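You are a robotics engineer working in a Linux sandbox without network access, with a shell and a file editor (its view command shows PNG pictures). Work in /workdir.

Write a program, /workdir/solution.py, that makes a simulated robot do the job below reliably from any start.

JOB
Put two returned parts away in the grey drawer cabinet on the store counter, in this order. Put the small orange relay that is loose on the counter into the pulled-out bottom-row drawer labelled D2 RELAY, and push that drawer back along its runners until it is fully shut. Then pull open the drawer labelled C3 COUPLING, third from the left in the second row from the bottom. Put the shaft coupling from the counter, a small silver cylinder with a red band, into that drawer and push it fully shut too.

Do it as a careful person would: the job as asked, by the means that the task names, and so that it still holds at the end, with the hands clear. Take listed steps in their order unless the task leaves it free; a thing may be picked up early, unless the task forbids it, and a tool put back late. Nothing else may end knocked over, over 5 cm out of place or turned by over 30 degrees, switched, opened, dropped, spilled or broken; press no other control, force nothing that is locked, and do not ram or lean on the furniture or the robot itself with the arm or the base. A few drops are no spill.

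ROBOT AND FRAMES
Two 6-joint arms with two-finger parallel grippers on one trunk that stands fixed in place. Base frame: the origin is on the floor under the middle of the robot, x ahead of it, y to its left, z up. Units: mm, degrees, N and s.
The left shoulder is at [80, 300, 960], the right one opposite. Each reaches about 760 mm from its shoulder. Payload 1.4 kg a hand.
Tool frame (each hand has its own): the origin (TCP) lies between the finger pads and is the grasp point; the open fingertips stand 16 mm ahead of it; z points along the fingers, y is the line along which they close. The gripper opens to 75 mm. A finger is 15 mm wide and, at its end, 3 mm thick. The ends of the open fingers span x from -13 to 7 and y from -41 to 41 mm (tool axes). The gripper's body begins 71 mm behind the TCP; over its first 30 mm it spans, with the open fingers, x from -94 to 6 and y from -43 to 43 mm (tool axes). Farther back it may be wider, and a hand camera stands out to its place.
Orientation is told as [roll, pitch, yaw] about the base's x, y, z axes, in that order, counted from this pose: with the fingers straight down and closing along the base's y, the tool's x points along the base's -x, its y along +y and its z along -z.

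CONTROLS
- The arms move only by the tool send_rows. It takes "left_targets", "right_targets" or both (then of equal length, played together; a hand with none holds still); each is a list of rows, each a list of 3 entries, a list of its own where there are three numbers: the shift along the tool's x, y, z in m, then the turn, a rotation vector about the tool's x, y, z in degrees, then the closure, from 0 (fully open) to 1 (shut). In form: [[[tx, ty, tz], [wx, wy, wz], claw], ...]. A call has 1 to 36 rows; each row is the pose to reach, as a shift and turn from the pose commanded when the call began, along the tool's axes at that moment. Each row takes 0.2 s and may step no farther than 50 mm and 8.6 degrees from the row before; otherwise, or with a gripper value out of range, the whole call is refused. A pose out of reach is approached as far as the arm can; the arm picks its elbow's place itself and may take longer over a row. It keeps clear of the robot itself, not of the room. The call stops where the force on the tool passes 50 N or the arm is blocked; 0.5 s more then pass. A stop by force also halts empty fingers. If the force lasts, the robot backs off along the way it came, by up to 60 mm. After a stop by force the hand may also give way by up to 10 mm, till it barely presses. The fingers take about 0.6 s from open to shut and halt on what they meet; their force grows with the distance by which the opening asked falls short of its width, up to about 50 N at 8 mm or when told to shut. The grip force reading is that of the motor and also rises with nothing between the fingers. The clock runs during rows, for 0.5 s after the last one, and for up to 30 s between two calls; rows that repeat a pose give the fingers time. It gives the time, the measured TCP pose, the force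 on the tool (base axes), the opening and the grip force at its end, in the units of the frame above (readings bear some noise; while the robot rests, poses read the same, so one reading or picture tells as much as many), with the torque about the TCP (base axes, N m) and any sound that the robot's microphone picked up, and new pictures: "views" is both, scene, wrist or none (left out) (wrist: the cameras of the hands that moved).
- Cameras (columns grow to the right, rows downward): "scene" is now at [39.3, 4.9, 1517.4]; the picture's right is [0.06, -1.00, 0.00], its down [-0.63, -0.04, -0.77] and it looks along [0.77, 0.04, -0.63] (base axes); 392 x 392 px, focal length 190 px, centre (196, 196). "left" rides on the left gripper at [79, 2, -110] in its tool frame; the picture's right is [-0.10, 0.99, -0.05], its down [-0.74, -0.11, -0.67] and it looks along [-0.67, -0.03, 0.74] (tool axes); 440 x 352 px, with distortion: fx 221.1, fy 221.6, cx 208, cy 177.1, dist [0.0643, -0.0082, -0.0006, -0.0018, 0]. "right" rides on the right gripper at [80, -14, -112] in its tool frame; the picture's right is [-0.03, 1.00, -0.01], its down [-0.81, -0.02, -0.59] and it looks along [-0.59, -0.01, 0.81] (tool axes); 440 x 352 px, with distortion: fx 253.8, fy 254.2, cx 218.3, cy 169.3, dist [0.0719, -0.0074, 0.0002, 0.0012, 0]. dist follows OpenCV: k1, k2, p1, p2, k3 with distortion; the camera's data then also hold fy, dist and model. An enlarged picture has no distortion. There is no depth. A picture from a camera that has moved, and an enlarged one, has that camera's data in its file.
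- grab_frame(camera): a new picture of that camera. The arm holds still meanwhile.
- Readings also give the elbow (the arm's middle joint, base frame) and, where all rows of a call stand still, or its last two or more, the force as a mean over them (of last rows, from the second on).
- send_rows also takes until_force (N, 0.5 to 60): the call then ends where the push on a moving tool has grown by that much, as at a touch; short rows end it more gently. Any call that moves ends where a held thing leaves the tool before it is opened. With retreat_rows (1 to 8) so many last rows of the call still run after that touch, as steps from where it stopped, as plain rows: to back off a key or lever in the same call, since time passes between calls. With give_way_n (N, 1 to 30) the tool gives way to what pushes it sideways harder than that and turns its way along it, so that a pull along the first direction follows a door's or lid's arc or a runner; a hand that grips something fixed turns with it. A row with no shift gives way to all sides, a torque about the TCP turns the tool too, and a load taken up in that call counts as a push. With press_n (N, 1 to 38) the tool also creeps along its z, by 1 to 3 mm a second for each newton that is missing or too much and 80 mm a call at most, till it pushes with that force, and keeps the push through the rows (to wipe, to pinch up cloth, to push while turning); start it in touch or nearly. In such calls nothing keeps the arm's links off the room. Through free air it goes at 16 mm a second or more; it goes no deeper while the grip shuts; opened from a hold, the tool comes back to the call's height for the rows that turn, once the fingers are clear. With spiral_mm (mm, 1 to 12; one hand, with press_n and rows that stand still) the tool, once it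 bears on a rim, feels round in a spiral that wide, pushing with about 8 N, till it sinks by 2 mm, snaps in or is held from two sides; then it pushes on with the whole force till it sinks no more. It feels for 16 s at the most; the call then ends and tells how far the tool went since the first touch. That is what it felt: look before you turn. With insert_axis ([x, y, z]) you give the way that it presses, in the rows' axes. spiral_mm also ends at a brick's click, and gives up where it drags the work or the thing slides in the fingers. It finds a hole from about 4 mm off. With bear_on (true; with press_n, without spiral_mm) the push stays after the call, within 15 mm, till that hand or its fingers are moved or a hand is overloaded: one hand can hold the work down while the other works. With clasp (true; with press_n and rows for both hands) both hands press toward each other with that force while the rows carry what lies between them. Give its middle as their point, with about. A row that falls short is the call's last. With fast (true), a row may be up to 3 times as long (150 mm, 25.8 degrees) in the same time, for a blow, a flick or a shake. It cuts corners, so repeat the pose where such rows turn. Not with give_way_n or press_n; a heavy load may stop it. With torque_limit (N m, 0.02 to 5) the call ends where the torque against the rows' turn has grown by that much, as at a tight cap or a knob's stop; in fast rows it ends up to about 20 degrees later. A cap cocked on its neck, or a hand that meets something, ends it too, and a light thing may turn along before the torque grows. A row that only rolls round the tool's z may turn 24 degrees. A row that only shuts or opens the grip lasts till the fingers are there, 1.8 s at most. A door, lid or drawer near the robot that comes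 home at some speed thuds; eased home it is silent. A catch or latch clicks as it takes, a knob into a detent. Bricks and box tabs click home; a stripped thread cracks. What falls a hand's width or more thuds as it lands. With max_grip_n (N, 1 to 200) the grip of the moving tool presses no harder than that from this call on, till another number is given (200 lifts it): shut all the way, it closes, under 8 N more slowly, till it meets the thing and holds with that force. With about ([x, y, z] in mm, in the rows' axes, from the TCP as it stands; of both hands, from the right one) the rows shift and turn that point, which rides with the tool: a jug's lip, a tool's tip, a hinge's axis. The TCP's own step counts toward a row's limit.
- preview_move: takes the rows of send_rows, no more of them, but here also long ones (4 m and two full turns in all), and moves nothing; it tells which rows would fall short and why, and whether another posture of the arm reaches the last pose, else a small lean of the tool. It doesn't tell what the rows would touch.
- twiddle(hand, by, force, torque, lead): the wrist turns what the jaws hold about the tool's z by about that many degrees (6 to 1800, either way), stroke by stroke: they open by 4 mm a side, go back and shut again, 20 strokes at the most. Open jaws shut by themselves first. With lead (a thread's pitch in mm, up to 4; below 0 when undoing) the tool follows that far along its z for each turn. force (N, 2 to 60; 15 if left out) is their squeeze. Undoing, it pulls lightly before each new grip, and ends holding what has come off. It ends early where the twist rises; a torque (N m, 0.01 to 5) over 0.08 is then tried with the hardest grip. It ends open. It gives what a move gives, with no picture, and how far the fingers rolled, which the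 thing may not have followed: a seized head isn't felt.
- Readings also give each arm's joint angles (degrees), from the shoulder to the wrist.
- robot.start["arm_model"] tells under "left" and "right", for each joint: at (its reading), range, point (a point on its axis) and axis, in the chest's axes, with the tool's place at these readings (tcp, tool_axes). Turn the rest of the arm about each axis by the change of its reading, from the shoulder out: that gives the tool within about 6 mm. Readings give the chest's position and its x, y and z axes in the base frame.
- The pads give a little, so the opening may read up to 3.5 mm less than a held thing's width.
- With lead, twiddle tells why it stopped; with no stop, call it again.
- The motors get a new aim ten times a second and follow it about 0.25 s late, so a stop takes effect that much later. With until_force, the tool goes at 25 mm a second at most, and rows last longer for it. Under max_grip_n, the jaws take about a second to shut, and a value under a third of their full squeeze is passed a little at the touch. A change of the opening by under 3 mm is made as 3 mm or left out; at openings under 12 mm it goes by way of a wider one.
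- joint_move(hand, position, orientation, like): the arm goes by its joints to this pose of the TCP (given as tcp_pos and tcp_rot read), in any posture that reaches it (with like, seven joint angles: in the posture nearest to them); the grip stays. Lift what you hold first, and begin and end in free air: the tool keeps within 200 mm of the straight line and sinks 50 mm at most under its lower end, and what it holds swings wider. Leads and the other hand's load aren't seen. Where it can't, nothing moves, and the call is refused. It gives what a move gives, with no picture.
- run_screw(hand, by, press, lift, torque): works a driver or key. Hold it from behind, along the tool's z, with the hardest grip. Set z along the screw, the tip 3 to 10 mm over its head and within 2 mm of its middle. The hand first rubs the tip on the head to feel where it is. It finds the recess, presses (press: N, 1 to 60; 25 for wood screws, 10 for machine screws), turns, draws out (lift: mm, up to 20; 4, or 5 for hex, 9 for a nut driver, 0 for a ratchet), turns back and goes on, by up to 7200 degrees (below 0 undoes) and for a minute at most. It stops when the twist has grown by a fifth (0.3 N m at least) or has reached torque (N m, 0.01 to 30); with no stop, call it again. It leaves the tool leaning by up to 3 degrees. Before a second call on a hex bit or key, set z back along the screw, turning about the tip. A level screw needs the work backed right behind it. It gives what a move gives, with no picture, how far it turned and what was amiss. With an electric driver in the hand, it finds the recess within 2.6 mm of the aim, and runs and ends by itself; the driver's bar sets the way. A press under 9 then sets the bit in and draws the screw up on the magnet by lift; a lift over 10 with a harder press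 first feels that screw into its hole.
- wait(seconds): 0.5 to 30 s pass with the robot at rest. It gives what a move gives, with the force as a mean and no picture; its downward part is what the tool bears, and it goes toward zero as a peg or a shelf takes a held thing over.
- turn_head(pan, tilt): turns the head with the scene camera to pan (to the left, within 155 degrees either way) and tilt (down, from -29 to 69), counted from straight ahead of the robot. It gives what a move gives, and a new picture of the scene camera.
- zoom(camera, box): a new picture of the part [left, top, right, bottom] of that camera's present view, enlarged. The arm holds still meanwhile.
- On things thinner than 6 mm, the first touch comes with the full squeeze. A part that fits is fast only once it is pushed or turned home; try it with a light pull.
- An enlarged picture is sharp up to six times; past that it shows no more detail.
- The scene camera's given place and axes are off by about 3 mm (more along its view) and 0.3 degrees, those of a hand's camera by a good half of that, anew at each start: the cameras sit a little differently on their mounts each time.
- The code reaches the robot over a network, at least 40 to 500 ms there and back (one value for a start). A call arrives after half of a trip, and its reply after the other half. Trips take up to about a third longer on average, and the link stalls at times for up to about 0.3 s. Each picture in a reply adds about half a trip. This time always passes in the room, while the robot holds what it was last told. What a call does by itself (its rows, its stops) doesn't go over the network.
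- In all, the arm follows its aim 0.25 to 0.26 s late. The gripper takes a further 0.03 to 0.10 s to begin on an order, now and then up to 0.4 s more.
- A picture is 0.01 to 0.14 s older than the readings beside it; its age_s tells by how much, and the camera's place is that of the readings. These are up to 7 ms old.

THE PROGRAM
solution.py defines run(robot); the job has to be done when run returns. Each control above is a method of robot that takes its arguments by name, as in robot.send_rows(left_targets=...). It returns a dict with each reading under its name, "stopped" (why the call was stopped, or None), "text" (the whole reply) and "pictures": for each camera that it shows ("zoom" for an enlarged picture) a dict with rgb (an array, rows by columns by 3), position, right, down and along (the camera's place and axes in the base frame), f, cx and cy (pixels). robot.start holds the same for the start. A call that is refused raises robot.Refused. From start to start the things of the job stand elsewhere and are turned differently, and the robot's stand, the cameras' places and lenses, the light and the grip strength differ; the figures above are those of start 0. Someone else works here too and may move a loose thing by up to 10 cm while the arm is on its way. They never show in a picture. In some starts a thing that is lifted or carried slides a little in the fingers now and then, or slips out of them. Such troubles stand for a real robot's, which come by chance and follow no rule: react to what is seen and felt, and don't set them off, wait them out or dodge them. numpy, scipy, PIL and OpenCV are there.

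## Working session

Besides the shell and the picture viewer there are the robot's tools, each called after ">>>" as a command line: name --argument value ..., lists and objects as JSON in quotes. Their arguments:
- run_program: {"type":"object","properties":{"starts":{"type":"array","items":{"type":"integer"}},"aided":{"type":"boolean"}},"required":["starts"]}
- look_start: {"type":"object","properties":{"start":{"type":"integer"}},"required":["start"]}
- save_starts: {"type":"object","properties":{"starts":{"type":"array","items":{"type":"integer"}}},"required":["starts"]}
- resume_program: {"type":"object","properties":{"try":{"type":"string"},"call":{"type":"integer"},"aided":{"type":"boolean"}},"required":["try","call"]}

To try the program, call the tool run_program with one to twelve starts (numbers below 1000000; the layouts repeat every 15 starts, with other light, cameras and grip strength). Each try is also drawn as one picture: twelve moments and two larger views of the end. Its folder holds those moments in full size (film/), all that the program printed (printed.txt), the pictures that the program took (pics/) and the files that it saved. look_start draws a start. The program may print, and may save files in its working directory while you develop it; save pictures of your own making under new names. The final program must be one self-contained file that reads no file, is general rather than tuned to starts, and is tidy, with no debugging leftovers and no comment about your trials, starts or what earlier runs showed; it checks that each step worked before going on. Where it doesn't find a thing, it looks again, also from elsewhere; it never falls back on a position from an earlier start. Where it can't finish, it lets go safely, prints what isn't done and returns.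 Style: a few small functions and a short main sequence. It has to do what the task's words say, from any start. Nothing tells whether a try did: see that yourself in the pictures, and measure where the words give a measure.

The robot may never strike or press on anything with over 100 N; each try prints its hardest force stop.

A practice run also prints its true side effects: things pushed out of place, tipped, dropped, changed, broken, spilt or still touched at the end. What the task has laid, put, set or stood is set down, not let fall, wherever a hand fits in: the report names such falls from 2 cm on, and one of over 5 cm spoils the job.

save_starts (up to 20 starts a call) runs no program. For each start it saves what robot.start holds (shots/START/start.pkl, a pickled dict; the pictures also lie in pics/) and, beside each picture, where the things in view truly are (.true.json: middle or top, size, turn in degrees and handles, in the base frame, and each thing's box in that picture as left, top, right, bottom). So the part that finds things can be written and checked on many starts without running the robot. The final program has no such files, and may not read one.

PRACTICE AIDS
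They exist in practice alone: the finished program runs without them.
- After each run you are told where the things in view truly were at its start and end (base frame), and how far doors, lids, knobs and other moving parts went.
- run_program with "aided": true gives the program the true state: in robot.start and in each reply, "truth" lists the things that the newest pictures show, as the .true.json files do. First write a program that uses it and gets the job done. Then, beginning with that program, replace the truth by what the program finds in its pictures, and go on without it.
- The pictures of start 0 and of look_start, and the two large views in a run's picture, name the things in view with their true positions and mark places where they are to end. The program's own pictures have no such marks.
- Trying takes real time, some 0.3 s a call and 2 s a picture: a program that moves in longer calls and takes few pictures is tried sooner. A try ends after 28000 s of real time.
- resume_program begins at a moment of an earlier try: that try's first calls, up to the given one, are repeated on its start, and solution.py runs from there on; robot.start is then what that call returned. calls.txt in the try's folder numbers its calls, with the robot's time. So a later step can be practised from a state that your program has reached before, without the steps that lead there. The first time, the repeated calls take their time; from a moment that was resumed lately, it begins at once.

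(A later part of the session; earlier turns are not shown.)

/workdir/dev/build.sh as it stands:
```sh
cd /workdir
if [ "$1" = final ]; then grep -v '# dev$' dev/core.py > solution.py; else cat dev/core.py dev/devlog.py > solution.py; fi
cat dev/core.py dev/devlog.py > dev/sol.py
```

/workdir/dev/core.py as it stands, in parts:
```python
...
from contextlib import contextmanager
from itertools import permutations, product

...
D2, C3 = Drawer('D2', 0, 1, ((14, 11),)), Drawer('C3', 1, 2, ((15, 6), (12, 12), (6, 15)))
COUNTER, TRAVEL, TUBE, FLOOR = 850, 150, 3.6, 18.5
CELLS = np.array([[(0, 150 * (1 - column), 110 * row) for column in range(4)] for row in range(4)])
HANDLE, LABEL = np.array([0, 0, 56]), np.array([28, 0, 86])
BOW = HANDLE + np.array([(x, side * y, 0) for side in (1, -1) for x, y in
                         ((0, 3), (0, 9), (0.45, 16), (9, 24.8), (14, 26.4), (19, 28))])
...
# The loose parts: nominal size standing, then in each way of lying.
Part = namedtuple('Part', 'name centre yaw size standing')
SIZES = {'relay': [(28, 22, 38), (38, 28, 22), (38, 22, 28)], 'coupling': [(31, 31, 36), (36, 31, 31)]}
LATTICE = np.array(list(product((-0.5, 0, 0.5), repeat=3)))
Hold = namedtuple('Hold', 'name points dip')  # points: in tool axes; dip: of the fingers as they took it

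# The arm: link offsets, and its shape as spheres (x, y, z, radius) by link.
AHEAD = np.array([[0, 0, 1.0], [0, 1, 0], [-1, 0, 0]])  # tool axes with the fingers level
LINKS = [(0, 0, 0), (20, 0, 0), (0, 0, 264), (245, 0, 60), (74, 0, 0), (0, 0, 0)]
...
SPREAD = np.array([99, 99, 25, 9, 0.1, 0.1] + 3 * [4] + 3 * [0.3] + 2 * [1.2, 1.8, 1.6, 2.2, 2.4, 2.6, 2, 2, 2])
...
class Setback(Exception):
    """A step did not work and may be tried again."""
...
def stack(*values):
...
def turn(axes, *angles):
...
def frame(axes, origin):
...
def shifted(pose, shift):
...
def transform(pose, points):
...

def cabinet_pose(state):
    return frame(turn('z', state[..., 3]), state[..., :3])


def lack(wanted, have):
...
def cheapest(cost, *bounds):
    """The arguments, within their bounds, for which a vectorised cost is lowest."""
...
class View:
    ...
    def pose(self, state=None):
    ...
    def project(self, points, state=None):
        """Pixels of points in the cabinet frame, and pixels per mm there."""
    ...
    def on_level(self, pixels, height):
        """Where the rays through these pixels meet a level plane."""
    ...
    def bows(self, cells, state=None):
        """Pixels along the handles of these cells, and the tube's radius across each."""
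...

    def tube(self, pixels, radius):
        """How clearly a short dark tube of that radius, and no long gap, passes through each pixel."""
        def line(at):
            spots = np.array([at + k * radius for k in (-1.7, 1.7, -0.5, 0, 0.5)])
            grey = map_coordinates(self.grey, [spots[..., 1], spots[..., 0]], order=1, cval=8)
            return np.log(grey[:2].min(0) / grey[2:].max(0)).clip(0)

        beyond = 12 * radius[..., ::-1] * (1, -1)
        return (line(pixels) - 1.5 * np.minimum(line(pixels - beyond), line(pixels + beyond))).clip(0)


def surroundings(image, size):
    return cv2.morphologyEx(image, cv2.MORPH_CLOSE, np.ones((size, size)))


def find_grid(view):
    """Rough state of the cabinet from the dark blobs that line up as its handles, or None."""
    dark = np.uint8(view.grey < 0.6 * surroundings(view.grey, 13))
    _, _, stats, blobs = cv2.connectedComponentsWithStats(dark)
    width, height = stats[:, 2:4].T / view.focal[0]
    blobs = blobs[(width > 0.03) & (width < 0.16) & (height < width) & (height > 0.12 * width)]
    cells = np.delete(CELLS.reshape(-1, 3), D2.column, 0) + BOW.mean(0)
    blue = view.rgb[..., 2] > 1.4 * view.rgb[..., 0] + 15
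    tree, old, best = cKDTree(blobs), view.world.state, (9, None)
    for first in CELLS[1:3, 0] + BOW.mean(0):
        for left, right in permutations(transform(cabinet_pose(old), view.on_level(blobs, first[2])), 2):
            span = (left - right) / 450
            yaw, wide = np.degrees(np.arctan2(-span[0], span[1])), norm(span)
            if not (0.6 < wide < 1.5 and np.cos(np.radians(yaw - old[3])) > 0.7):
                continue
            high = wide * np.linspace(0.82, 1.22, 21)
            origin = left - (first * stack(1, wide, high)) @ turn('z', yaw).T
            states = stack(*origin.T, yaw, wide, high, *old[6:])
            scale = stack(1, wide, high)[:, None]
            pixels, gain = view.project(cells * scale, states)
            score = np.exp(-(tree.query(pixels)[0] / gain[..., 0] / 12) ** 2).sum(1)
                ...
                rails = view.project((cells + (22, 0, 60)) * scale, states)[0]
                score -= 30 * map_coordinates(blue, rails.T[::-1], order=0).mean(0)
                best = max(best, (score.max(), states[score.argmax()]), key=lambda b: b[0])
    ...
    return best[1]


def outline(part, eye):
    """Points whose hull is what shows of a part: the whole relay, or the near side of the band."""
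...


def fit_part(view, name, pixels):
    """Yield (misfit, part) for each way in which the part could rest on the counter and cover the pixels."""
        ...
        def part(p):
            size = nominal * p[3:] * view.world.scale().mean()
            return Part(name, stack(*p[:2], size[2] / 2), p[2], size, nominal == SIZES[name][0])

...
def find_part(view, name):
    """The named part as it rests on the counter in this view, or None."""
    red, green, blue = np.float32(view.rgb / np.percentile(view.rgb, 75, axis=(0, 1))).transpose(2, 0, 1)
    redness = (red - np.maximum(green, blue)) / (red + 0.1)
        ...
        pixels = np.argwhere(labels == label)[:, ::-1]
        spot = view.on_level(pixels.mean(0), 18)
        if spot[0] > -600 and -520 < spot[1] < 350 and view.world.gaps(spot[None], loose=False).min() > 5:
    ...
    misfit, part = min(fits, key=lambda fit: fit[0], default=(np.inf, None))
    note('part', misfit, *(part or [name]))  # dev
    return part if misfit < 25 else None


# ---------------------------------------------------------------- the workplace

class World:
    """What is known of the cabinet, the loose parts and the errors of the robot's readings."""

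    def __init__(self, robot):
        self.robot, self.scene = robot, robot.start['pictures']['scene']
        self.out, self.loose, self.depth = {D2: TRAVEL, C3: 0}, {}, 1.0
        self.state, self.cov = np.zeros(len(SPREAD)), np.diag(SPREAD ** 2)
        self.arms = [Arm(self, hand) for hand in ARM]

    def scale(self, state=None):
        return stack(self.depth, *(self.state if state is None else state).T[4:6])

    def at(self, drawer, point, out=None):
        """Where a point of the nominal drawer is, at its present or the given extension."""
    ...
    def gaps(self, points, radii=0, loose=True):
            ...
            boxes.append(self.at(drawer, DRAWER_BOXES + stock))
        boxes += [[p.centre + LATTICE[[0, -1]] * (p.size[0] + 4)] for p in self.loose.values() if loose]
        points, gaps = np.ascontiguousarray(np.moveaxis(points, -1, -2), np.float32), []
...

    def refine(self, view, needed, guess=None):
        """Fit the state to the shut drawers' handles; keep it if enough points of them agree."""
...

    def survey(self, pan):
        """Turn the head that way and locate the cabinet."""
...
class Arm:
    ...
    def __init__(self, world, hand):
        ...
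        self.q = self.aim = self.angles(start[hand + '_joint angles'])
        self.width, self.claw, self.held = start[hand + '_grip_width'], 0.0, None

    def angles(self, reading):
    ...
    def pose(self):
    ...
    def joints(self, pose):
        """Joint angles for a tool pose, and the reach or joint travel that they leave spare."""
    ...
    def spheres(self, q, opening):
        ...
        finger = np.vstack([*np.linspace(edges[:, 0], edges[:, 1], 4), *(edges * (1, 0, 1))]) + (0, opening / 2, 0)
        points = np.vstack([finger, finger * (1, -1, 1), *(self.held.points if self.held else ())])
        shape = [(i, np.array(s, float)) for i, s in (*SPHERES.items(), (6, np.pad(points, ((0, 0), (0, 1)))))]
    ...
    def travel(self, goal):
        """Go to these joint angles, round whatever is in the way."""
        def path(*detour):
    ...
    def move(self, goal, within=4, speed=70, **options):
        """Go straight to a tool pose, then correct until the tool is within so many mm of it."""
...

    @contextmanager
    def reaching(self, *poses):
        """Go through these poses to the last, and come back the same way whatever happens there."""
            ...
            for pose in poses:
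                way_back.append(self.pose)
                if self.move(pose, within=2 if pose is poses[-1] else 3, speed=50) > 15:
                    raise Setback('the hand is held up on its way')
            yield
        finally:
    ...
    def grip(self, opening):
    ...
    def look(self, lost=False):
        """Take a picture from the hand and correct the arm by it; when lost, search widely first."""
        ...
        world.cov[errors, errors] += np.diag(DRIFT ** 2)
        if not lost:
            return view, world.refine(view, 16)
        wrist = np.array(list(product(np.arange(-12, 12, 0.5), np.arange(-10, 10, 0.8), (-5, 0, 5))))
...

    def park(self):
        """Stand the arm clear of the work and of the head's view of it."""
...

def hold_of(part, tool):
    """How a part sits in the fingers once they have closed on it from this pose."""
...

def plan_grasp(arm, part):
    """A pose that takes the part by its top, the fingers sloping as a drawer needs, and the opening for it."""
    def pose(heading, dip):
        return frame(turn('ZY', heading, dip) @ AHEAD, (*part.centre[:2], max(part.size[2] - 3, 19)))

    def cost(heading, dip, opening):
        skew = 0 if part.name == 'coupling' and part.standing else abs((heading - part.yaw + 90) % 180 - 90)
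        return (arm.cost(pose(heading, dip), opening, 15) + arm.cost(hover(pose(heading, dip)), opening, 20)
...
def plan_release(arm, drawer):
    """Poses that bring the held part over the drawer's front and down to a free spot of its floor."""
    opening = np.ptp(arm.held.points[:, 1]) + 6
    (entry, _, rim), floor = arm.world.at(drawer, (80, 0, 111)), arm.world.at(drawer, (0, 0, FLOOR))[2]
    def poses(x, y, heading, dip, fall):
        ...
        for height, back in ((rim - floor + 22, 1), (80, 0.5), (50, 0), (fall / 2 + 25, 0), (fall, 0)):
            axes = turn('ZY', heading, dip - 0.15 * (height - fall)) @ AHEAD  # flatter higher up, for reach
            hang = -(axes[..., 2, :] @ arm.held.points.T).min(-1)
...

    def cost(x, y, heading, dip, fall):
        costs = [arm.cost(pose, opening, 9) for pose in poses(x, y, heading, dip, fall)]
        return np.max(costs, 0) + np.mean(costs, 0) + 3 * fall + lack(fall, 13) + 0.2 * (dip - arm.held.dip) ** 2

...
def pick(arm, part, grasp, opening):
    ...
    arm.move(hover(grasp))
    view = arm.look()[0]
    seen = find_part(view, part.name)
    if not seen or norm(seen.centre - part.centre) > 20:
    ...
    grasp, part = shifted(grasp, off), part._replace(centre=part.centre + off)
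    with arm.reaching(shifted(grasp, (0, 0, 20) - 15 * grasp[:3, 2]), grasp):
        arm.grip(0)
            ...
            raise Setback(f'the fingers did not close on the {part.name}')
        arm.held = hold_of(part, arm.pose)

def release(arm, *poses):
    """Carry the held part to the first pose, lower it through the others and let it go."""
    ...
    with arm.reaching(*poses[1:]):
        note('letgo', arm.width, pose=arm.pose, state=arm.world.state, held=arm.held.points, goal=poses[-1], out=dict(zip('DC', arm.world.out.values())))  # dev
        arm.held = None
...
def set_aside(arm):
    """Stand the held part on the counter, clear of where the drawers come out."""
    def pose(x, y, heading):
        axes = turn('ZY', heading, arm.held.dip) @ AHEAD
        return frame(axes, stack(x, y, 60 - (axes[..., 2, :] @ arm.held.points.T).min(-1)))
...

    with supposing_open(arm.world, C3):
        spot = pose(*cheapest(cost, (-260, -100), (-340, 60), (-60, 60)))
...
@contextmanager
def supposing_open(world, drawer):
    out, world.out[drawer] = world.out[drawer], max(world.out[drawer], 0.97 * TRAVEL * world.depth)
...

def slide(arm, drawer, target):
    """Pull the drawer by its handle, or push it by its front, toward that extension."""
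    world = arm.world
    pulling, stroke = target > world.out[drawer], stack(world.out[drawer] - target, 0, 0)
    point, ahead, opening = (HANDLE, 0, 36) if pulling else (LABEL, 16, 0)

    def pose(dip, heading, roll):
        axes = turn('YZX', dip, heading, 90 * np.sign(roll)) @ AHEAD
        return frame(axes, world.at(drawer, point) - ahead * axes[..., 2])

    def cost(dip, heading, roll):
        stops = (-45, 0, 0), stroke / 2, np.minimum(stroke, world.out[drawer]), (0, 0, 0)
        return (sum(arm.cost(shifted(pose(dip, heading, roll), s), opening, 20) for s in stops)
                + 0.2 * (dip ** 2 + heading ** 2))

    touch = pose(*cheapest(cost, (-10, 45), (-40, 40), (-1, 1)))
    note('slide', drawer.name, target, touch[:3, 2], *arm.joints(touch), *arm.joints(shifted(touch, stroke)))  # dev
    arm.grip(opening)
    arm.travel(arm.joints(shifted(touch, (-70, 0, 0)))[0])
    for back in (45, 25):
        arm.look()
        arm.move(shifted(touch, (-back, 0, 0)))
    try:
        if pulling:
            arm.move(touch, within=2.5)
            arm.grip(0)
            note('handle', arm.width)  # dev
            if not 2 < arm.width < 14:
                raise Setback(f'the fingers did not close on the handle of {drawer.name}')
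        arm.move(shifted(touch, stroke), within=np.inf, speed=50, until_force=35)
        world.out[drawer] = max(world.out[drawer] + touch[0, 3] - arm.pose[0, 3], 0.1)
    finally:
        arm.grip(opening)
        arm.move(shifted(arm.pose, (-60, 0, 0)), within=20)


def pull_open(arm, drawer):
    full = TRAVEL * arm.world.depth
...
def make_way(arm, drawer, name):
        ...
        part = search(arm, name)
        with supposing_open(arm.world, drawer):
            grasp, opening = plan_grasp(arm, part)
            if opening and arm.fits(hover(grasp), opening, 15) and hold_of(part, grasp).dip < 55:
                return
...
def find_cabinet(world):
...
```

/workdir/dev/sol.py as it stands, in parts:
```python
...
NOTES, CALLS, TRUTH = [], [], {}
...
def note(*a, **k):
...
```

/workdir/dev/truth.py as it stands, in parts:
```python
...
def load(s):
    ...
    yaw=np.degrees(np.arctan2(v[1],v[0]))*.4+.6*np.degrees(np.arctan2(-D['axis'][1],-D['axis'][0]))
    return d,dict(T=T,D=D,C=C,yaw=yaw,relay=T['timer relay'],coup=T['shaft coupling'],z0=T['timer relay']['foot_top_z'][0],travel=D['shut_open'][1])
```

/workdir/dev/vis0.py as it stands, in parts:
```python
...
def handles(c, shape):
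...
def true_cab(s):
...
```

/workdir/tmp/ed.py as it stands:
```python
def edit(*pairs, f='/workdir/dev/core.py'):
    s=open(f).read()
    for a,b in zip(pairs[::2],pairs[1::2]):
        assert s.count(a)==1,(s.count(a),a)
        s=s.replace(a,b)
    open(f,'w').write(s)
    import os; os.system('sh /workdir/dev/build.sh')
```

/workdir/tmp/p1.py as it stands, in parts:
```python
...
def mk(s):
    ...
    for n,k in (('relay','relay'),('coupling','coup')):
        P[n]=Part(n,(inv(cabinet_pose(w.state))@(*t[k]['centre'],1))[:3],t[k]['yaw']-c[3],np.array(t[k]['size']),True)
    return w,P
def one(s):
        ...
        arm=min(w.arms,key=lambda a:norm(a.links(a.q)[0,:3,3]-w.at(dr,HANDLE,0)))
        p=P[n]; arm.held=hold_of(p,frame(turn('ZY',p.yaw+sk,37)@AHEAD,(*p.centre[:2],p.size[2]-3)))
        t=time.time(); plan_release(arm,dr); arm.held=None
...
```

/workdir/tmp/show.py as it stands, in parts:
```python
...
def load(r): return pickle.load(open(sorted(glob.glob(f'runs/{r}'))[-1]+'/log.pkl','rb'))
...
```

View /workdir/tmp/a.png

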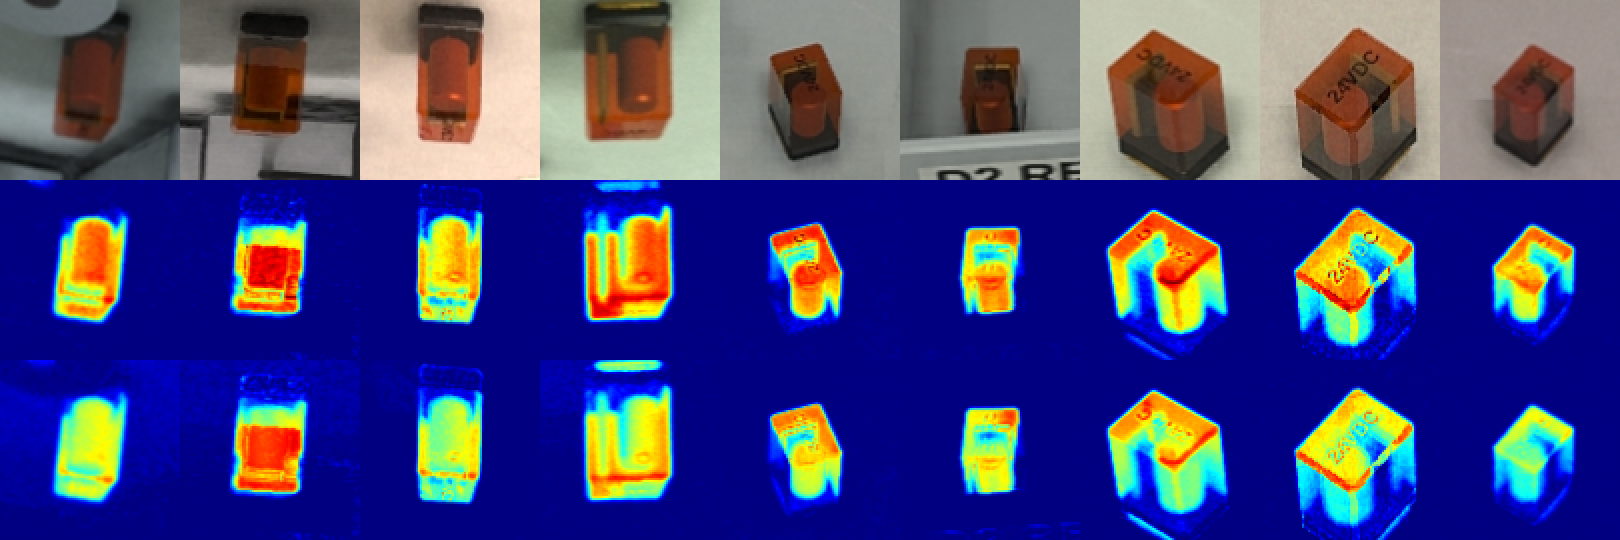

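```bash
cd /workdir && PYTHONPATH=tmp python3 - <<'E'
from ed import edit
s=open('dev/core.py').read()
def seg(a,b): i=s.index(a); return s[i:s.index(b,i)]
edit(
seg("    def tube(self, pixels, radius):","def surroundings"),
'''    def tube(self, pixels, radius):
        """How clearly a short dark tube of that radius, and no long gap, passes through each pixel."""
        def grey(along, *across):
            spots = np.array([pixels + along * radius[..., ::-1] * (1, -1) + k * radius for k in across])
            return map_coordinates(self.grey, [spots[..., 1], spots[..., 0]], order=1, cval=8)

        ends = np.maximum(grey(-12, -0.8, 0, 0.8).min(0), grey(12, -0.8, 0, 0.8).min(0))
        return np.log(np.minimum(grey(0, -1.7, 1.7).min(0), ends) / grey(0, -0.5, 0, 0.5).max(0)).clip(0)

    @cached_property
    def blobs(self):
        """The middles of the dark blobs that may be handles."""
        _, _, stats, middles = cv2.connectedComponentsWithStats(np.uint8(self.grey < 0.6 * surroundings(self.grey, 13)))
        width, height = stats[:, 2:4].T / self.focal[0]
        return cKDTree(middles[(width > 0.03) & (width < 0.3) & (height < width) & (height > 0.12 * width)])

    def matches(self, states):
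        """For each state, about how many handles it puts on a dark blob."""
        pixels, gain = self.project((self.world.shut() + BOW.mean(0)) * self.world.scale(states)[:, None], states)
        return np.exp(-(self.blobs.query(pixels)[0] / gain[..., 0] / 12) ** 2).sum(1)

    @cached_property
    def redness(self):
        red, green, blue = np.float32(self.rgb / np.percentile(self.rgb, 75, axis=(0, 1))).transpose(2, 0, 1)
        return (red - np.maximum(green, blue)) / (red + 0.1)

    def red_patches(self, mask):
        """The pixels of each patch of the mask that has some strong red in it."""
        labels = cv2.connectedComponents(surroundings(np.uint8(mask), 3))[1]
        return [np.argwhere(labels == n)[:, ::-1] for n in np.flatnonzero(np.bincount(labels[self.redness > 0.28]) > 20)]


''',
"from itertools import","from functools import cached_property\nfrom itertools import",
seg("    dark = np.uint8(view.grey < 0.6","    blue = view.rgb"),"",
"    tree, old, best = cKDTree(blobs), view.world.state, (9, None)","    blobs, old, best = view.blobs.data, view.world.state, (9, None)",
seg("            scale = stack(1, wide, high)[:, None]","                score -= 30"),
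'''            score = view.matches(states)
            if score.max() > best[0]:
                rails = view.project((CELLS.reshape(-1, 3) + (29, 0, 116)) * stack(1, wide, high)[:, None], states)[0]
''',
seg("    red, green, blue = np.float32(view.rgb","        spot = view.on_level(pixels.mean(0), 18)"),
'''    mask, fits = view.redness > 0.11, []
    if name == 'relay':
        blue = np.float32(view.rgb[..., 2])
        solid = surroundings(np.uint8(mask | (blue < 0.52 * surroundings(blue, 91))), 3)
        mask = mask | cv2.morphologyEx(solid, cv2.MORPH_OPEN, cv2.getStructuringElement(cv2.MORPH_ELLIPSE, (5, 5)))
    for pixels in view.red_patches(mask):
''',
"""    return part if misfit < 25 else None
""",'''    return part if misfit < 25 else None


def sight_part(view, part):
    """How far the part's red top and sides show from where they are expected, or None if they are not near."""
    (middle, above), gain = view.project(part.centre + [(0, 0, 0), (0, 0, 1)])
    up = (above - middle) / norm(above - middle)
    directions = np.transpose([up, up[::-1] * (1, -1), up[::-1] * (-1, 1)])
    expected = (view.project(outline(part, view.pose()[:3, 3]))[0] @ directions).max(0)
    for pixels in view.red_patches(view.redness > 0.18):
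        top, one_side, other_side = errors = ((pixels @ directions).max(0) + 0.5 - expected) / gain[0]
        note('sight', errors)  # dev
        if abs(errors).max() < 22 and abs(one_side + other_side) < (9 if part.standing else 18):
            return view.pose()[:3, :2] @ directions @ (top, one_side / 2, other_side / 2)
    return None
''',
seg("    def refine(self, view, needed, guess=None):","    def survey("),
'''    def shut(self):
        return np.delete(CELLS.reshape(-1, 3), [4 * d.row + d.column for d in self.out if self.out[d]], 0)

    def fit(self, view, state):
        """Fit the state to the shut drawers' handles; also tell how many of their points agree, less the others."""
        cells, weights = self.shut(), np.linalg.cholesky(inv(self.cov))
        for reach in (5, 3.5, 2.5, 1.5):
            pixels, radius = view.bows(cells, state)
            offsets = np.linspace(-reach, reach, 51)[:, None]
            score = view.tube(pixels + offsets[..., None] * radius, radius)
            share = (score - 0.5 * score.max(0)).clip(1e-9) * (abs(offsets - offsets[score.argmax(0), 0]) < 1)
            seen = pixels + radius * ((share * offsets).sum(0) / share.sum(0))[:, None]

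            def errors(x):
                across = ((view.bows(cells, x)[0] - seen) * radius).sum(1) / (radius ** 2).sum(1)
                return TUBE * across[score.max(0) > 0.25]

            fit = least_squares(lambda x: np.r_[np.arctan(errors(x) / reach) * 2, (x - self.state) @ weights],
                                state, x_scale=SPREAD, max_nfev=8)
            state = fit.x
        note('refine', (abs(errors(state)) < 1.5).sum(), len(errors(state)), np.median(abs(errors(state))), norm((state - self.state) @ weights), view.pose(state)[:3, 3] - view.pose()[:3, 3], state[:6], view=view, state=state)  # dev
        return np.sign(1.5 - abs(errors(state))).sum(), state, inv(fit.jac.T @ fit.jac)

    def refine(self, view, needed, *guesses):
        """Take on the best fit from the present state or these guesses, if it has the needed support."""
        support, state, cov = max((self.fit(view, x) for x in guesses or [self.state]), key=lambda fit: fit[0])
        if support >= needed:
            self.state, self.cov = state, cov
        return support >= needed

''',
seg("        if not lost:\n","    def park("),
'''        note('look', lost=lost, hand=self.hand, q=q, picture=picture, prior=world.state, cov=world.cov.copy(), out=list(world.out.values()), depth=world.depth)  # dev
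        if not lost:
            return view, world.refine(view, 12)
        wrist = stack(*np.mgrid[-12:12:0.5, -10:10:0.8, -5:6:5])
        states = np.tile(world.state, (wrist.size // 3, 1))
        states[:, errors][:, 3:6] += wrist.reshape(-1, 3)
        best = view.matches(states).reshape(4, -1).argmax(1)  # one for each band of the wrist's pitch
        note('lost', view.matches(states).reshape(4, -1).max(1), wrist.reshape(4, -1, 3)[range(4), best])  # dev
        return view, world.refine(view, 45, *states.reshape(4, -1, len(SPREAD))[range(4), best])

''',
seg("    view = arm.look()[0]\n    seen =","    with arm.reaching(shifted(grasp"),
'''    off = sight_part(arm.look()[0], part)
    if off is None:
        raise Setback(f'the {part.name} is no longer where it was seen')
    note('grasp', off, grasp[:3, 3], grasp[:3, 2], arm.joints(grasp)[0])  # dev
    grasp, part = shifted(grasp, off), part._replace(centre=part.centre + off)
''')
E
cat > tmp/replay.py <<'E'
"""replay recorded pictures/joints through the current estimator"""
import sys; sys.path[:0]=['dev','tmp']
import sol; from q2 import *
from vis0 import true_cab
class Fake:
    def __init__(s,L): s.start=L['start']; s.L=L; s.i=0
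    def nxt(s,name):
        while s.L['calls'][s.i][0]!=name: s.i+=1
        s.i+=1; return s.L['calls'][s.i-1][2]
    def zoom(s,**k): return s.nxt('zoom')
    def turn_head(s,**k): return s.nxt('turn_head')
    def grab_frame(s,**k): return s.nxt('grab_frame')
def begin(L):
    f=Fake(L); w=World(f); w.clear_view=lambda:None; find_cabinet(w); return f,w
def looks(L): return [(i,k['camera'],r) for i,(n,k,r) in enumerate(L['calls']) if n=='grab_frame']
if __name__=='__main__':
  for r_ in sys.argv[1:]:
    L=load(r_); NOTES.clear(); f,w=begin(L); print('==',r_,NOTES[0][1],NOTES[1][1][:20],NOTES[2][1])
    for j,(i,h,r) in enumerate(looks(L)[:3]):
        a=w.arms[h=='right']; a.q=a.angles([c for c in L['calls'][:i] if c[0]=='send_rows'][-1][2][h+'_joint angles']); NOTES.clear(); a.look(lost=j==0)
        print(*[n[1][:24 if j==0 and n[1][0]=='r' else 120] for n in NOTES[1:]],sep=' | ')
E
python3 tmp/replay.py 011_start{1,12,6,3,7,10} 010_start0
```

```text
== 011_start1 grid 54 14.97 refine 180 180 0.16  out D2 142.96 0.41
lost [3.1 2.1 6.0 1.7] [-12.0 -3.6 0.0 -0.5 -1.200 -5.0 2.0 2.0 5.0 6.0 0.4 -5.0] | refine 49 59 0.50 3.40 [ | refine 22 44 1.47 2.41 [ | refine 89 100 0.20 2.97  | refine 18 27 1.17 5.04 [
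refine 72 83 0.17 2.26 [-0.901 3.6 0.6] [683.3 -23.1 804.2 -2.4 0.923 0.995]
refine 35 40 0.27 2.02 [1.6 -0.5 -0.2] [681.7 -23.4 805.0 -2.4 0.922 0.995]
== 011_start12 grid 57 12.07 refine 160 160 0.12  out D2 137.52 0.44
lost [2.4 6.2 3.2 3.6] [-6.5 4.4 5.0 -3.5 -1.200 0.0 5.5 8.4 0.0 6.5 8.4 0.0] | refine 23 59 2.01 4.49 [ | refine 118 125 0.20 3.68 | refine 71 73 0.36 7.95 [ | refine 70 72 0.43 8.05 [
refine 45 57 0.18 2.86 [-2.2 -7.9 0.5] [652.6 -33.5 789.7 -5.3 0.996 0.920]
refine 58 62 0.15 2.04 [1.028 -1.296 0.6] [652.8 -35.2 789.6 -5.3 0.997 0.922]
== 011_start6 grid 47 14.46 refine 161 166 0.24  out D2 164.29 0.69
lost [2.0 2.6 9.6 2.5] [-9.0 0.4 -5.0 -2.0 5.2 5.0 2.5 2.0 0.0 7.5 4.4 0.0] | refine 15 21 1.02 4.27 [ | refine 15 25 1.18 4.86 [ | refine 104 106 0.18 2.04 | refine 16 21 0.42 2.92 [
refine 60 65 0.28 1.69 [-6.6 -0.857 1.6] [220.5 -830.5 928.7 -84.9 0.997 1.126]
refine 4 8 1.84 2.01 [-2.0 0.934 1.7] [220.5 -833.6 927.4 -84.9 1.000 1.130]
== 011_start3 grid 45 14.93 refine 178 178 0.10  out D2 145.78 0.67
lost [2.6 3.9 10.0 1.7] [-12.0 -0.4 -5.0 -0.5 -0.4 0.0 1.000 -0.4 -5.0 11.5 3.6 5.0] | refine 19 37 1.48 4.76 [ | refine 93 94 0.15 2.43 [ | refine 93 94 0.15 2.43 [ | refine 14 27 1.42 4.30 [
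refine 81 87 0.15 1.74 [0.877 1.149 1.7] [815.9 -150.2 782.8 -2.3 0.896 0.980]
refine 45 49 0.33 2.26 [2.6 -2.8 1.3] [814.2 -152.2 783.1 -2.3 0.897 0.981]
== 011_start7 grid 44 14.84 refine 174 174 0.12  out D2 138.98 0.64
lost [2.1 7.3 3.4 1.9] [-9.0 -5.2 -5.0 -2.0 -0.4 5.0 0.0 -2.0 0.0 11.5 3.6 5.0] | refine 20 34 1.16 6.04 [ | refine 86 99 0.20 1.79 [ | refine 88 101 0.19 1.81  | refine 43 55 0.59 6.79 [
refine 59 77 0.31 1.66 [-3.7 2.2 2.0] [723.6 112.0 868.7 -0.703 0.997 1.081]
== 011_start10 grid 45 14.95 refine 178 178 0.18  out D2 132.41 0.47
lost [2.4 8.4 1.8 3.6] [-10.5 -0.4 -5.0 -3.0 -1.200 5.0 4.0 6.8 -5.0 9.0 -7.6 0.0] | refine 16 45 2.38 4.67 [ | refine 102 114 0.23 2.84 | refine 14 20 0.65 4.22 [ | refine 78 87 0.44 8.92 [
refine 43 47 0.41 3.57 [-1.7 11.0 2.9] [570.9 394.9 777.7 38.2 0.998 1.000]
== 010_start0 grid 57 14.65 refine 165 165 0.15  out D2 153.51 0.64
lost [1.9 5.9 6.7 2.3] [-7.5 -5.2 -5.0 -0.5 0.4 0.0 0.0 0.4 0.0 10.0 9.2 5.0] | refine 19 21 0.47 5.24 [ | refine 96 101 0.23 1.67  | refine 97 102 0.23 1.75  | refine 14 25 1.16 4.84 [
refine 61 70 0.22 1.65 [-3.8 -1.134 3.8] [704.6 -6.3 899.5 1.6 1.094 1.038]
refine 12 22 1.26 3.85 [-4.9 -1.5 -4.4] [706.2 -4.6 899.2 1.7 1.091 1.034]
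```

```bash
cd /workdir && PYTHONPATH=tmp python3 - <<'E'
from ed import edit
edit("        return np.sign(1.5 - abs(errors(state))).sum(), state, inv(fit.jac.T @ fit.jac)",
"        support = np.sign(1.5 - abs(errors(state))).sum() - norm((state - self.state) @ weights) ** 2\n        return support, state, inv(fit.jac.T @ fit.jac)",
"; also tell how many of their points agree, less the others.","; its support grows with the points that agree.",
"world.refine(view, 12)","world.refine(view, 8)","world.refine(view, 45,","world.refine(view, 40,")
E
cat > tmp/ev.py <<'E'
"""ev.py runprefix : per-run summary with truth"""
import sys,glob; sys.path[:0]=['dev','tmp']
from q2 import *
from vis0 import true_cab
from truth import load as tl
np.set_printoptions(precision=1,suppress=True,linewidth=200,sign='-',floatmode='fixed')
def tframe(s):
    c=true_cab(s); return inv(frame(turn('z',c[3]),(c[0],c[1],tl(s)[1]['z0']))),c
def f0(v): return '['+' '.join(f'{x:.0f}' for x in v)+']'
if __name__=='__main__':
  for d in sorted([d for a in sys.argv[1:] for d in glob.glob(f'runs/{a}'+('' if 'start' in a else '_*'))],key=lambda d:(d[:8],int(d.split('start')[1]))):
    s=int(d.split('start')[1]); L=load(d[5:]); T,c=tframe(s); o=[]
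    for i,txt,k,tr in L['notes']:
        if txt.startswith('release'): rel=txt[8:txt.index(']')+1]
        if txt.startswith('grasp'): o.append(f'off{f0(map(float,txt[7:txt.index("]")].split()))}'); rel='aside'
        if txt.startswith('SETBACK'): o.append(f'!{i}:{txt[8:50]}')
        if txt.startswith('RESYNC'): o.append(f'!{i}:resync')
        if txt.startswith('letgo'):
            want=transform(k['goal'],k['held']).mean(0); est=transform(k['pose'],k['held']).mean(0)
            P=[((T@(*t['centre'],1))[:3],t) for t in tr.get('now',[]) if t['name'] in('timer relay','shaft coupling')]
            if P:
                p,t=min(P,key=lambda p:norm(p[0]-want)); o.append(f'{i}:{f0(map(float,rel[1:-1].split())) if rel!="aside" else rel} err{f0(p-want)} servo{f0(est-want)} t{t["tilt"]}')
            else: o.append(f'{i}:{f0(map(float,rel[1:-1].split())) if rel!="aside" else rel} servo{f0(est-want)}')
    print(d[5:],len(L['calls']),*o,sep=' ')
E
python3 tmp/ev.py 011_start3 011_start6; grep -A14 "slide D2" runs/011_start3/notes.txt | cut -c1-170
```

```text
011_start3 127 off[-3 -4 0] 50:[137 -45 4 12 36] err[-3 -3 -5] servo[-1 -0 -2] t31 off[-1 -0 -0] 111:[93 9 0 25 39] err[1 -3 -1] servo[-1 0 -1] t11
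011_start6 156 off[-4 -8 -1] !42:the fingers did not close on the relay off[2 -2 -0] 63:[68 10 0 61 16] err[-6 3 3] servo[0 0 2] t19 off[-1 -2 0] 125:[122 3 -43 27 26] err[1 -4 -0] servo[-0 0 -0] t9
55 slide D2 -6 [0.889 0.4 -0.2] [14.2 54.6 9.8 -56.5 10.1 -82.4] 62.90 [10.0 89.1 -64.9 -16.3 14.2 -83.1] -8.61
56 travel right [17.1 46.6 29.5 -68.3 7.2 -81.9] [-0.0 -0.1 0.1 0.1 0.0 -0.0] [184.3 188.7 191.4 192.6 192.0 153.3 87.5 51.4 43.2]
58 refine 39 47 0.19 1.44 [-0.805 -2.3 1.081] [812.4 -154.4 782.9 -2.3 0.896 0.980]
59 move [-176.6 -6.8 86.9] [0.2 -0.998 2.3] 0 [0.2 -0.998 2.3]
60 refine 35 44 0.16 1.92 [-0.6 1.7 0.5] [812.2 -154.7 782.4 -2.4 0.896 0.980]
61 move [-156.6 -6.8 86.9] [-0.0 -1.8 2.3] 0 [-0.0 -1.8 2.3]
62 move [19.6 -6.8 86.9] [-5.0 -4.9 12.4] 0 [-5.0 -4.9 12.4]
64 move [-45.5 -11.7 99.4] [-0.823 -0.2 -9.6] 0 [-0.823 -0.2 -9.6]
64 travel right [-30.0 -30.0 15.0 55.0 0.0 0.0] [0.3 0.884 1.7 0.793 0.0 0.0] [36.9 51.3 61.2 123.4 172.3 195.0 195.3 192.7 187.3]
66 out D2 1.43 0.72
66 travel right [-14.8 19.3 -12.9 41.3 25.0 -20.9] [-0.0 -0.1 0.1 -0.0 0.0 0.0] [187.2 190.2 192.5 194.2 195.2 195.5 195.2 194.1 192.3]
68 refine 135 154 0.24 4.42 [1.3 -2.6 2.0] [812.8 -155.0 784.4 -2.3 0.893 0.977]
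68 travel right [-18.4 47.3 -43.8 51.4 33.9 -35.2] [0.0 0.1 0.0 -0.1 0.0 0.0] [190.3 189.0 187.4 185.7 183.8 178.3 168.9 158.5 149.1]
70 refine 100 114 0.30 3.82 [0.2 0.835 -2.9] [815.8 -154.1 783.4 -2.2 0.895 0.979]
70 travel right [-30.0 -30.0 15.0 55.0 0.0 0.0] [0.1 -0.0 -0.1 0.0 0.0 0.0] [150.2 182.0 187.4 191.4 193.8 194.5 193.5 190.8 186.6]
```

```bash
cd /workdir && PYTHONPATH=tmp python3 - <<'E'
from ed import edit
s=open('dev/core.py').read()
def seg(a,b): i=s.index(a); return s[i:s.index(b,i)]
edit(
"'name centre yaw size standing'","'name pose size standing'",
seg("Hold = namedtuple","\n# The arm: link"),"",
"def cabinet_pose(state):",'''def heading_of(pose):
    return np.degrees(np.arctan2(-pose[0, 1], pose[1, 1]))


def cabinet_pose(state):''',
seg("def outline(part, eye):","def fit_part("),
'''def body(part):
    """Points that cover a part."""
    points = LATTICE * part.size
    if part.name == 'coupling' and part.standing:
        points[:, :2] /= norm(2 * LATTICE[:, :2], axis=1, keepdims=True).clip(1)
    return transform(part.pose, points)


def outline(part, eye):
    """Points whose hull is what shows of a part: the whole relay, or the near side of the band."""
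    if part.name == 'relay':
        return body(part)
    centre, axis = part.pose[:3, 3], part.pose[:3, 2 if part.standing else 0]
    side = np.cross(axis, eye - centre)
    side *= part.size[1] / 2 / norm(side)
    angle = np.radians(np.linspace(-69, 69, 13))[:, None]
    arc = centre + np.sin(angle) * side + np.cos(angle) * np.cross(side, axis)
    return np.vstack([arc + 4.2 * axis, arc - 4.2 * axis])


''',
"Part(name, stack(*p[:2], size[2] / 2), p[2], size,","Part(name, frame(turn('z', p[2]), (*p[:2], size[2] / 2)), size,",
"*(part or [name]))","name, *([part.pose[:3, 3], heading_of(part.pose), part.size, part.standing] if part else []))",
"view.project(part.centre + [(0, 0, 0), (0, 0, 1)])","view.project(transform(part.pose, np.array([(0, 0, 0), (0, 0, 1)])))",
"[[p.centre + LATTICE[[0, -1]] * (p.size[0] + 4)] for p in","[[(body(part).min(0), body(part).max(0))] for part in",
"*(self.held.points if self.held else ())","*(body(self.held) if self.held else ())",
"        self.width, self.claw, self.held = start[hand + '_grip_width'], 0.0, None\n",
"        self.width, self.claw = start[hand + '_grip_width'], 0.0\n        self.held = None  # the part in the fingers, with its pose in the tool frame\n",
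seg("def hold_of(part, tool):","def plan_grasp("),
'''def as_held(part, tool):
    """The part in the tool frame, once the fingers have closed on it and squared it up."""
    skew = (heading_of(tool) - heading_of(part.pose) + 45) % 90 - 45
    pose = inv(tool) @ part.pose @ frame(turn('z', skew), (0, 0, 0))
    return part._replace(pose=shifted(pose, (0, -pose[1, 3], 0)))


def upright_dip(held):
    """The dip of the fingers at which the held part hangs as it stood."""
    return np.degrees(np.arctan2(-held.pose[2, 2], -held.pose[0, 2]))


def carrying(held, x, y, z, heading, dip):
    """The tool pose over x, y that has the held part's lowest point at height z."""
    axes = turn('ZY', heading, dip) @ AHEAD
    return frame(axes, stack(x, y, z - (axes[..., 2, :] @ body(held).T).min(-1)))


''',
"(*part.centre[:2], max(","(*part.pose[:2, 3], max(",
"        skew = 0 if part.name == 'coupling' and part.standing else abs((heading - part.yaw + 90) % 180 - 90)",
"        skew = abs((heading - heading_of(part.pose) + 90) % 180 - 90) * (part.name == 'relay' or not part.standing)",
"np.ptp(arm.held.points[:, 1]) + 6","np.ptp(body(arm.held)[:, 1]) + 6",
seg("            axes = turn('ZY', heading, dip - 0.15","\n    def cost(x, y, heading, dip, fall)"),
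'''            flatter = dip - 0.15 * (height - fall)  # which keeps the higher poses within reach
            yield carrying(arm.held, x + back * np.minimum(entry - x, 0), y, floor + height, heading, flatter)
''',
"        return np.max(costs, 0) + np.mean(costs, 0) + 3 * fall + lack(fall, 13) + 0.2 * (dip - arm.held.dip) ** 2",
"        tilt = dip - upright_dip(arm.held)\n        return np.max(costs, 0) + np.mean(costs, 0) + 3 * fall + lack(fall, 13) + 0.2 * tilt ** 2",
"part._replace(centre=part.centre + off)","part._replace(pose=shifted(part.pose, off))",
"hold_of(part, arm.pose)","as_held(part, arm.pose)",
seg("    arm.look()\n    arm.move(poses[0])","        note('letgo'"),
'''    off = sight_part(arm.look()[0], arm.held._replace(pose=arm.pose @ arm.held.pose))
    note('inhand', off)  # dev
    if off is not None:
        poses = [shifted(pose, (*-off[:2].clip(-4, 4), max(-off[2], 0))) for pose in poses]
    arm.move(poses[0])
    with arm.reaching(*poses[1:]):
''',
"held=arm.held.points, goal=poses[-1],","held=body(arm.held), goal=poses[-1], off=off,",
"""                way_back.append(self.pose)
""","""                way_back.append(self.pose)
                if self.held and len(way_back) > 1 and self.look()[1]:
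                    self.move(way_back[-1], within=2.5)
""",
seg("    def pose(x, y, heading):\n        axes","@contextmanager\ndef supposing"),
'''    def pose(x, y, heading, z):
        return carrying(arm.held, x, y, z, heading, upright_dip(arm.held))

    def cost(x, *rest):
        return arm.cost(pose(x, *rest, 60), 70, 40) + arm.cost(pose(x, *rest, 10), 70, 30) + abs(x + 150) / 2

    with supposing_open(arm.world, C3):
        spot = cheapest(cost, (-260, -100), (-340, 60), (-60, 60))
    release(arm, pose(*spot, 60), pose(*spot, 0))


''',
"hold_of(part, grasp).dip < 55","upright_dip(as_held(part, grasp)) < 55",
seg("def slide(arm, drawer, target):","def pull_open("),
'''def slide(arm, drawer, target):
    """Take the drawer by its handle and slide it toward that extension."""
    world, opening = arm.world, 36
    stroke = stack(world.out[drawer] - target, 0, 0)

    def pose(dip, heading, roll, short):
        axes = turn('YZX', dip, heading, 90 * np.sign(roll)) @ AHEAD
        return frame(axes, world.at(drawer, HANDLE) - (short * axes.T[2]).T)

    def cost(dip, heading, roll, short):
        stops = (-45, 0, 0), stroke / 2, np.minimum(stroke, world.out[drawer] + 3), (0, 0, 0)
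        return (sum(arm.cost(shifted(pose(dip, heading, roll, short), stop), opening, 16) for stop in stops)
                + 0.2 * (dip ** 2 + heading ** 2) + 3 * (short - 2) ** 2)

    with supposing(world, drawer, 0):
        plan = cheapest(cost, (-10, 45), (-40, 40), (-1, 1), (0, 9))
    touch = pose(*plan)
    note('slide', drawer.name, target, plan, *arm.joints(touch), *arm.joints(shifted(touch, stroke)))  # dev
    arm.grip(opening)
    arm.travel(arm.joints(shifted(touch, (-70, 0, 0)))[0])
    for back in (45, 25):
        arm.look()
        arm.move(shifted(touch, -back * touch[:3, 2]))
    try:
        arm.move(touch, within=2.5)
        arm.grip(0)
        note('handle', arm.width)  # dev
        if not 2 < arm.width < 14:
            raise Setback(f'the fingers did not close on the handle of {drawer.name}')
        arm.move(shifted(touch, stroke), within=np.inf, speed=50, until_force=35)
        world.out[drawer] = max(world.out[drawer] + touch[0, 3] - arm.pose[0, 3], 0.1)
    finally:
        arm.grip(opening)
        arm.move(shifted(arm.pose, -60 * touch[:3, 2]), within=20)


'''.replace("    stroke = stack(world.out[drawer] - target, 0, 0)","    handle, stroke = world.at(drawer, HANDLE), stack(world.out[drawer] - target, 0, 0)").replace("world.at(drawer, HANDLE) - (short","handle - (short").replace("np.minimum(stroke, world.out[drawer] + 3)","np.minimum(stroke, 3 - handle[0])").replace("shifted(touch, (-70, 0, 0))","shifted(touch, -70 * touch[:3, 2])"),
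seg("def supposing_open(world, drawer):","def slide("),
'''def supposing(world, drawer, share):
    """Plan as if the drawer stood out by that share of its travel."""
    out, world.out[drawer] = world.out[drawer], share * TRAVEL * world.depth
    try:
        yield
    finally:
        world.out[drawer] = out


''',
"supposing_open(arm.world, C3)","supposing(arm.world, C3, 1)",
"supposing_open(arm.world, drawer)","supposing(arm.world, drawer, 1)",
)
edit("want=transform(k['goal'],k['held']).mean(0); est=transform(k['pose'],k['held']).mean(0)",
"""off=k.get('off'); o.append('in'+(f0(off) if off is not None else 'NONE')); off=0 if off is None else off
            want=transform(k['goal'],k['held']).mean(0)+off; est=transform(k['pose'],k['held']).mean(0)+off""",f='tmp/ev.py')
edit("Part(n,(inv(cabinet_pose(w.state))@(*t[k]['centre'],1))[:3],t[k]['yaw']-c[3],","Part(n,inv(cabinet_pose(w.state))@frame(turn('z',t[k]['yaw']),t[k]['centre']),",
"hold_of(p,frame(turn('ZY',p.yaw+sk,37)@AHEAD,(*p.centre[:2],","as_held(p,frame(turn('ZY',heading_of(p.pose)+sk,37)@AHEAD,(*p.pose[:2,3],",f='tmp/p1.py')
E
grep -n "\.centre\|\.yaw\|\.points\|\.dip" dev/core.py | grep -v self.centre; python3 -m pyflakes dev/sol.py 2>&1 | head
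```

```text
python3.13: No module named pyflakes
```

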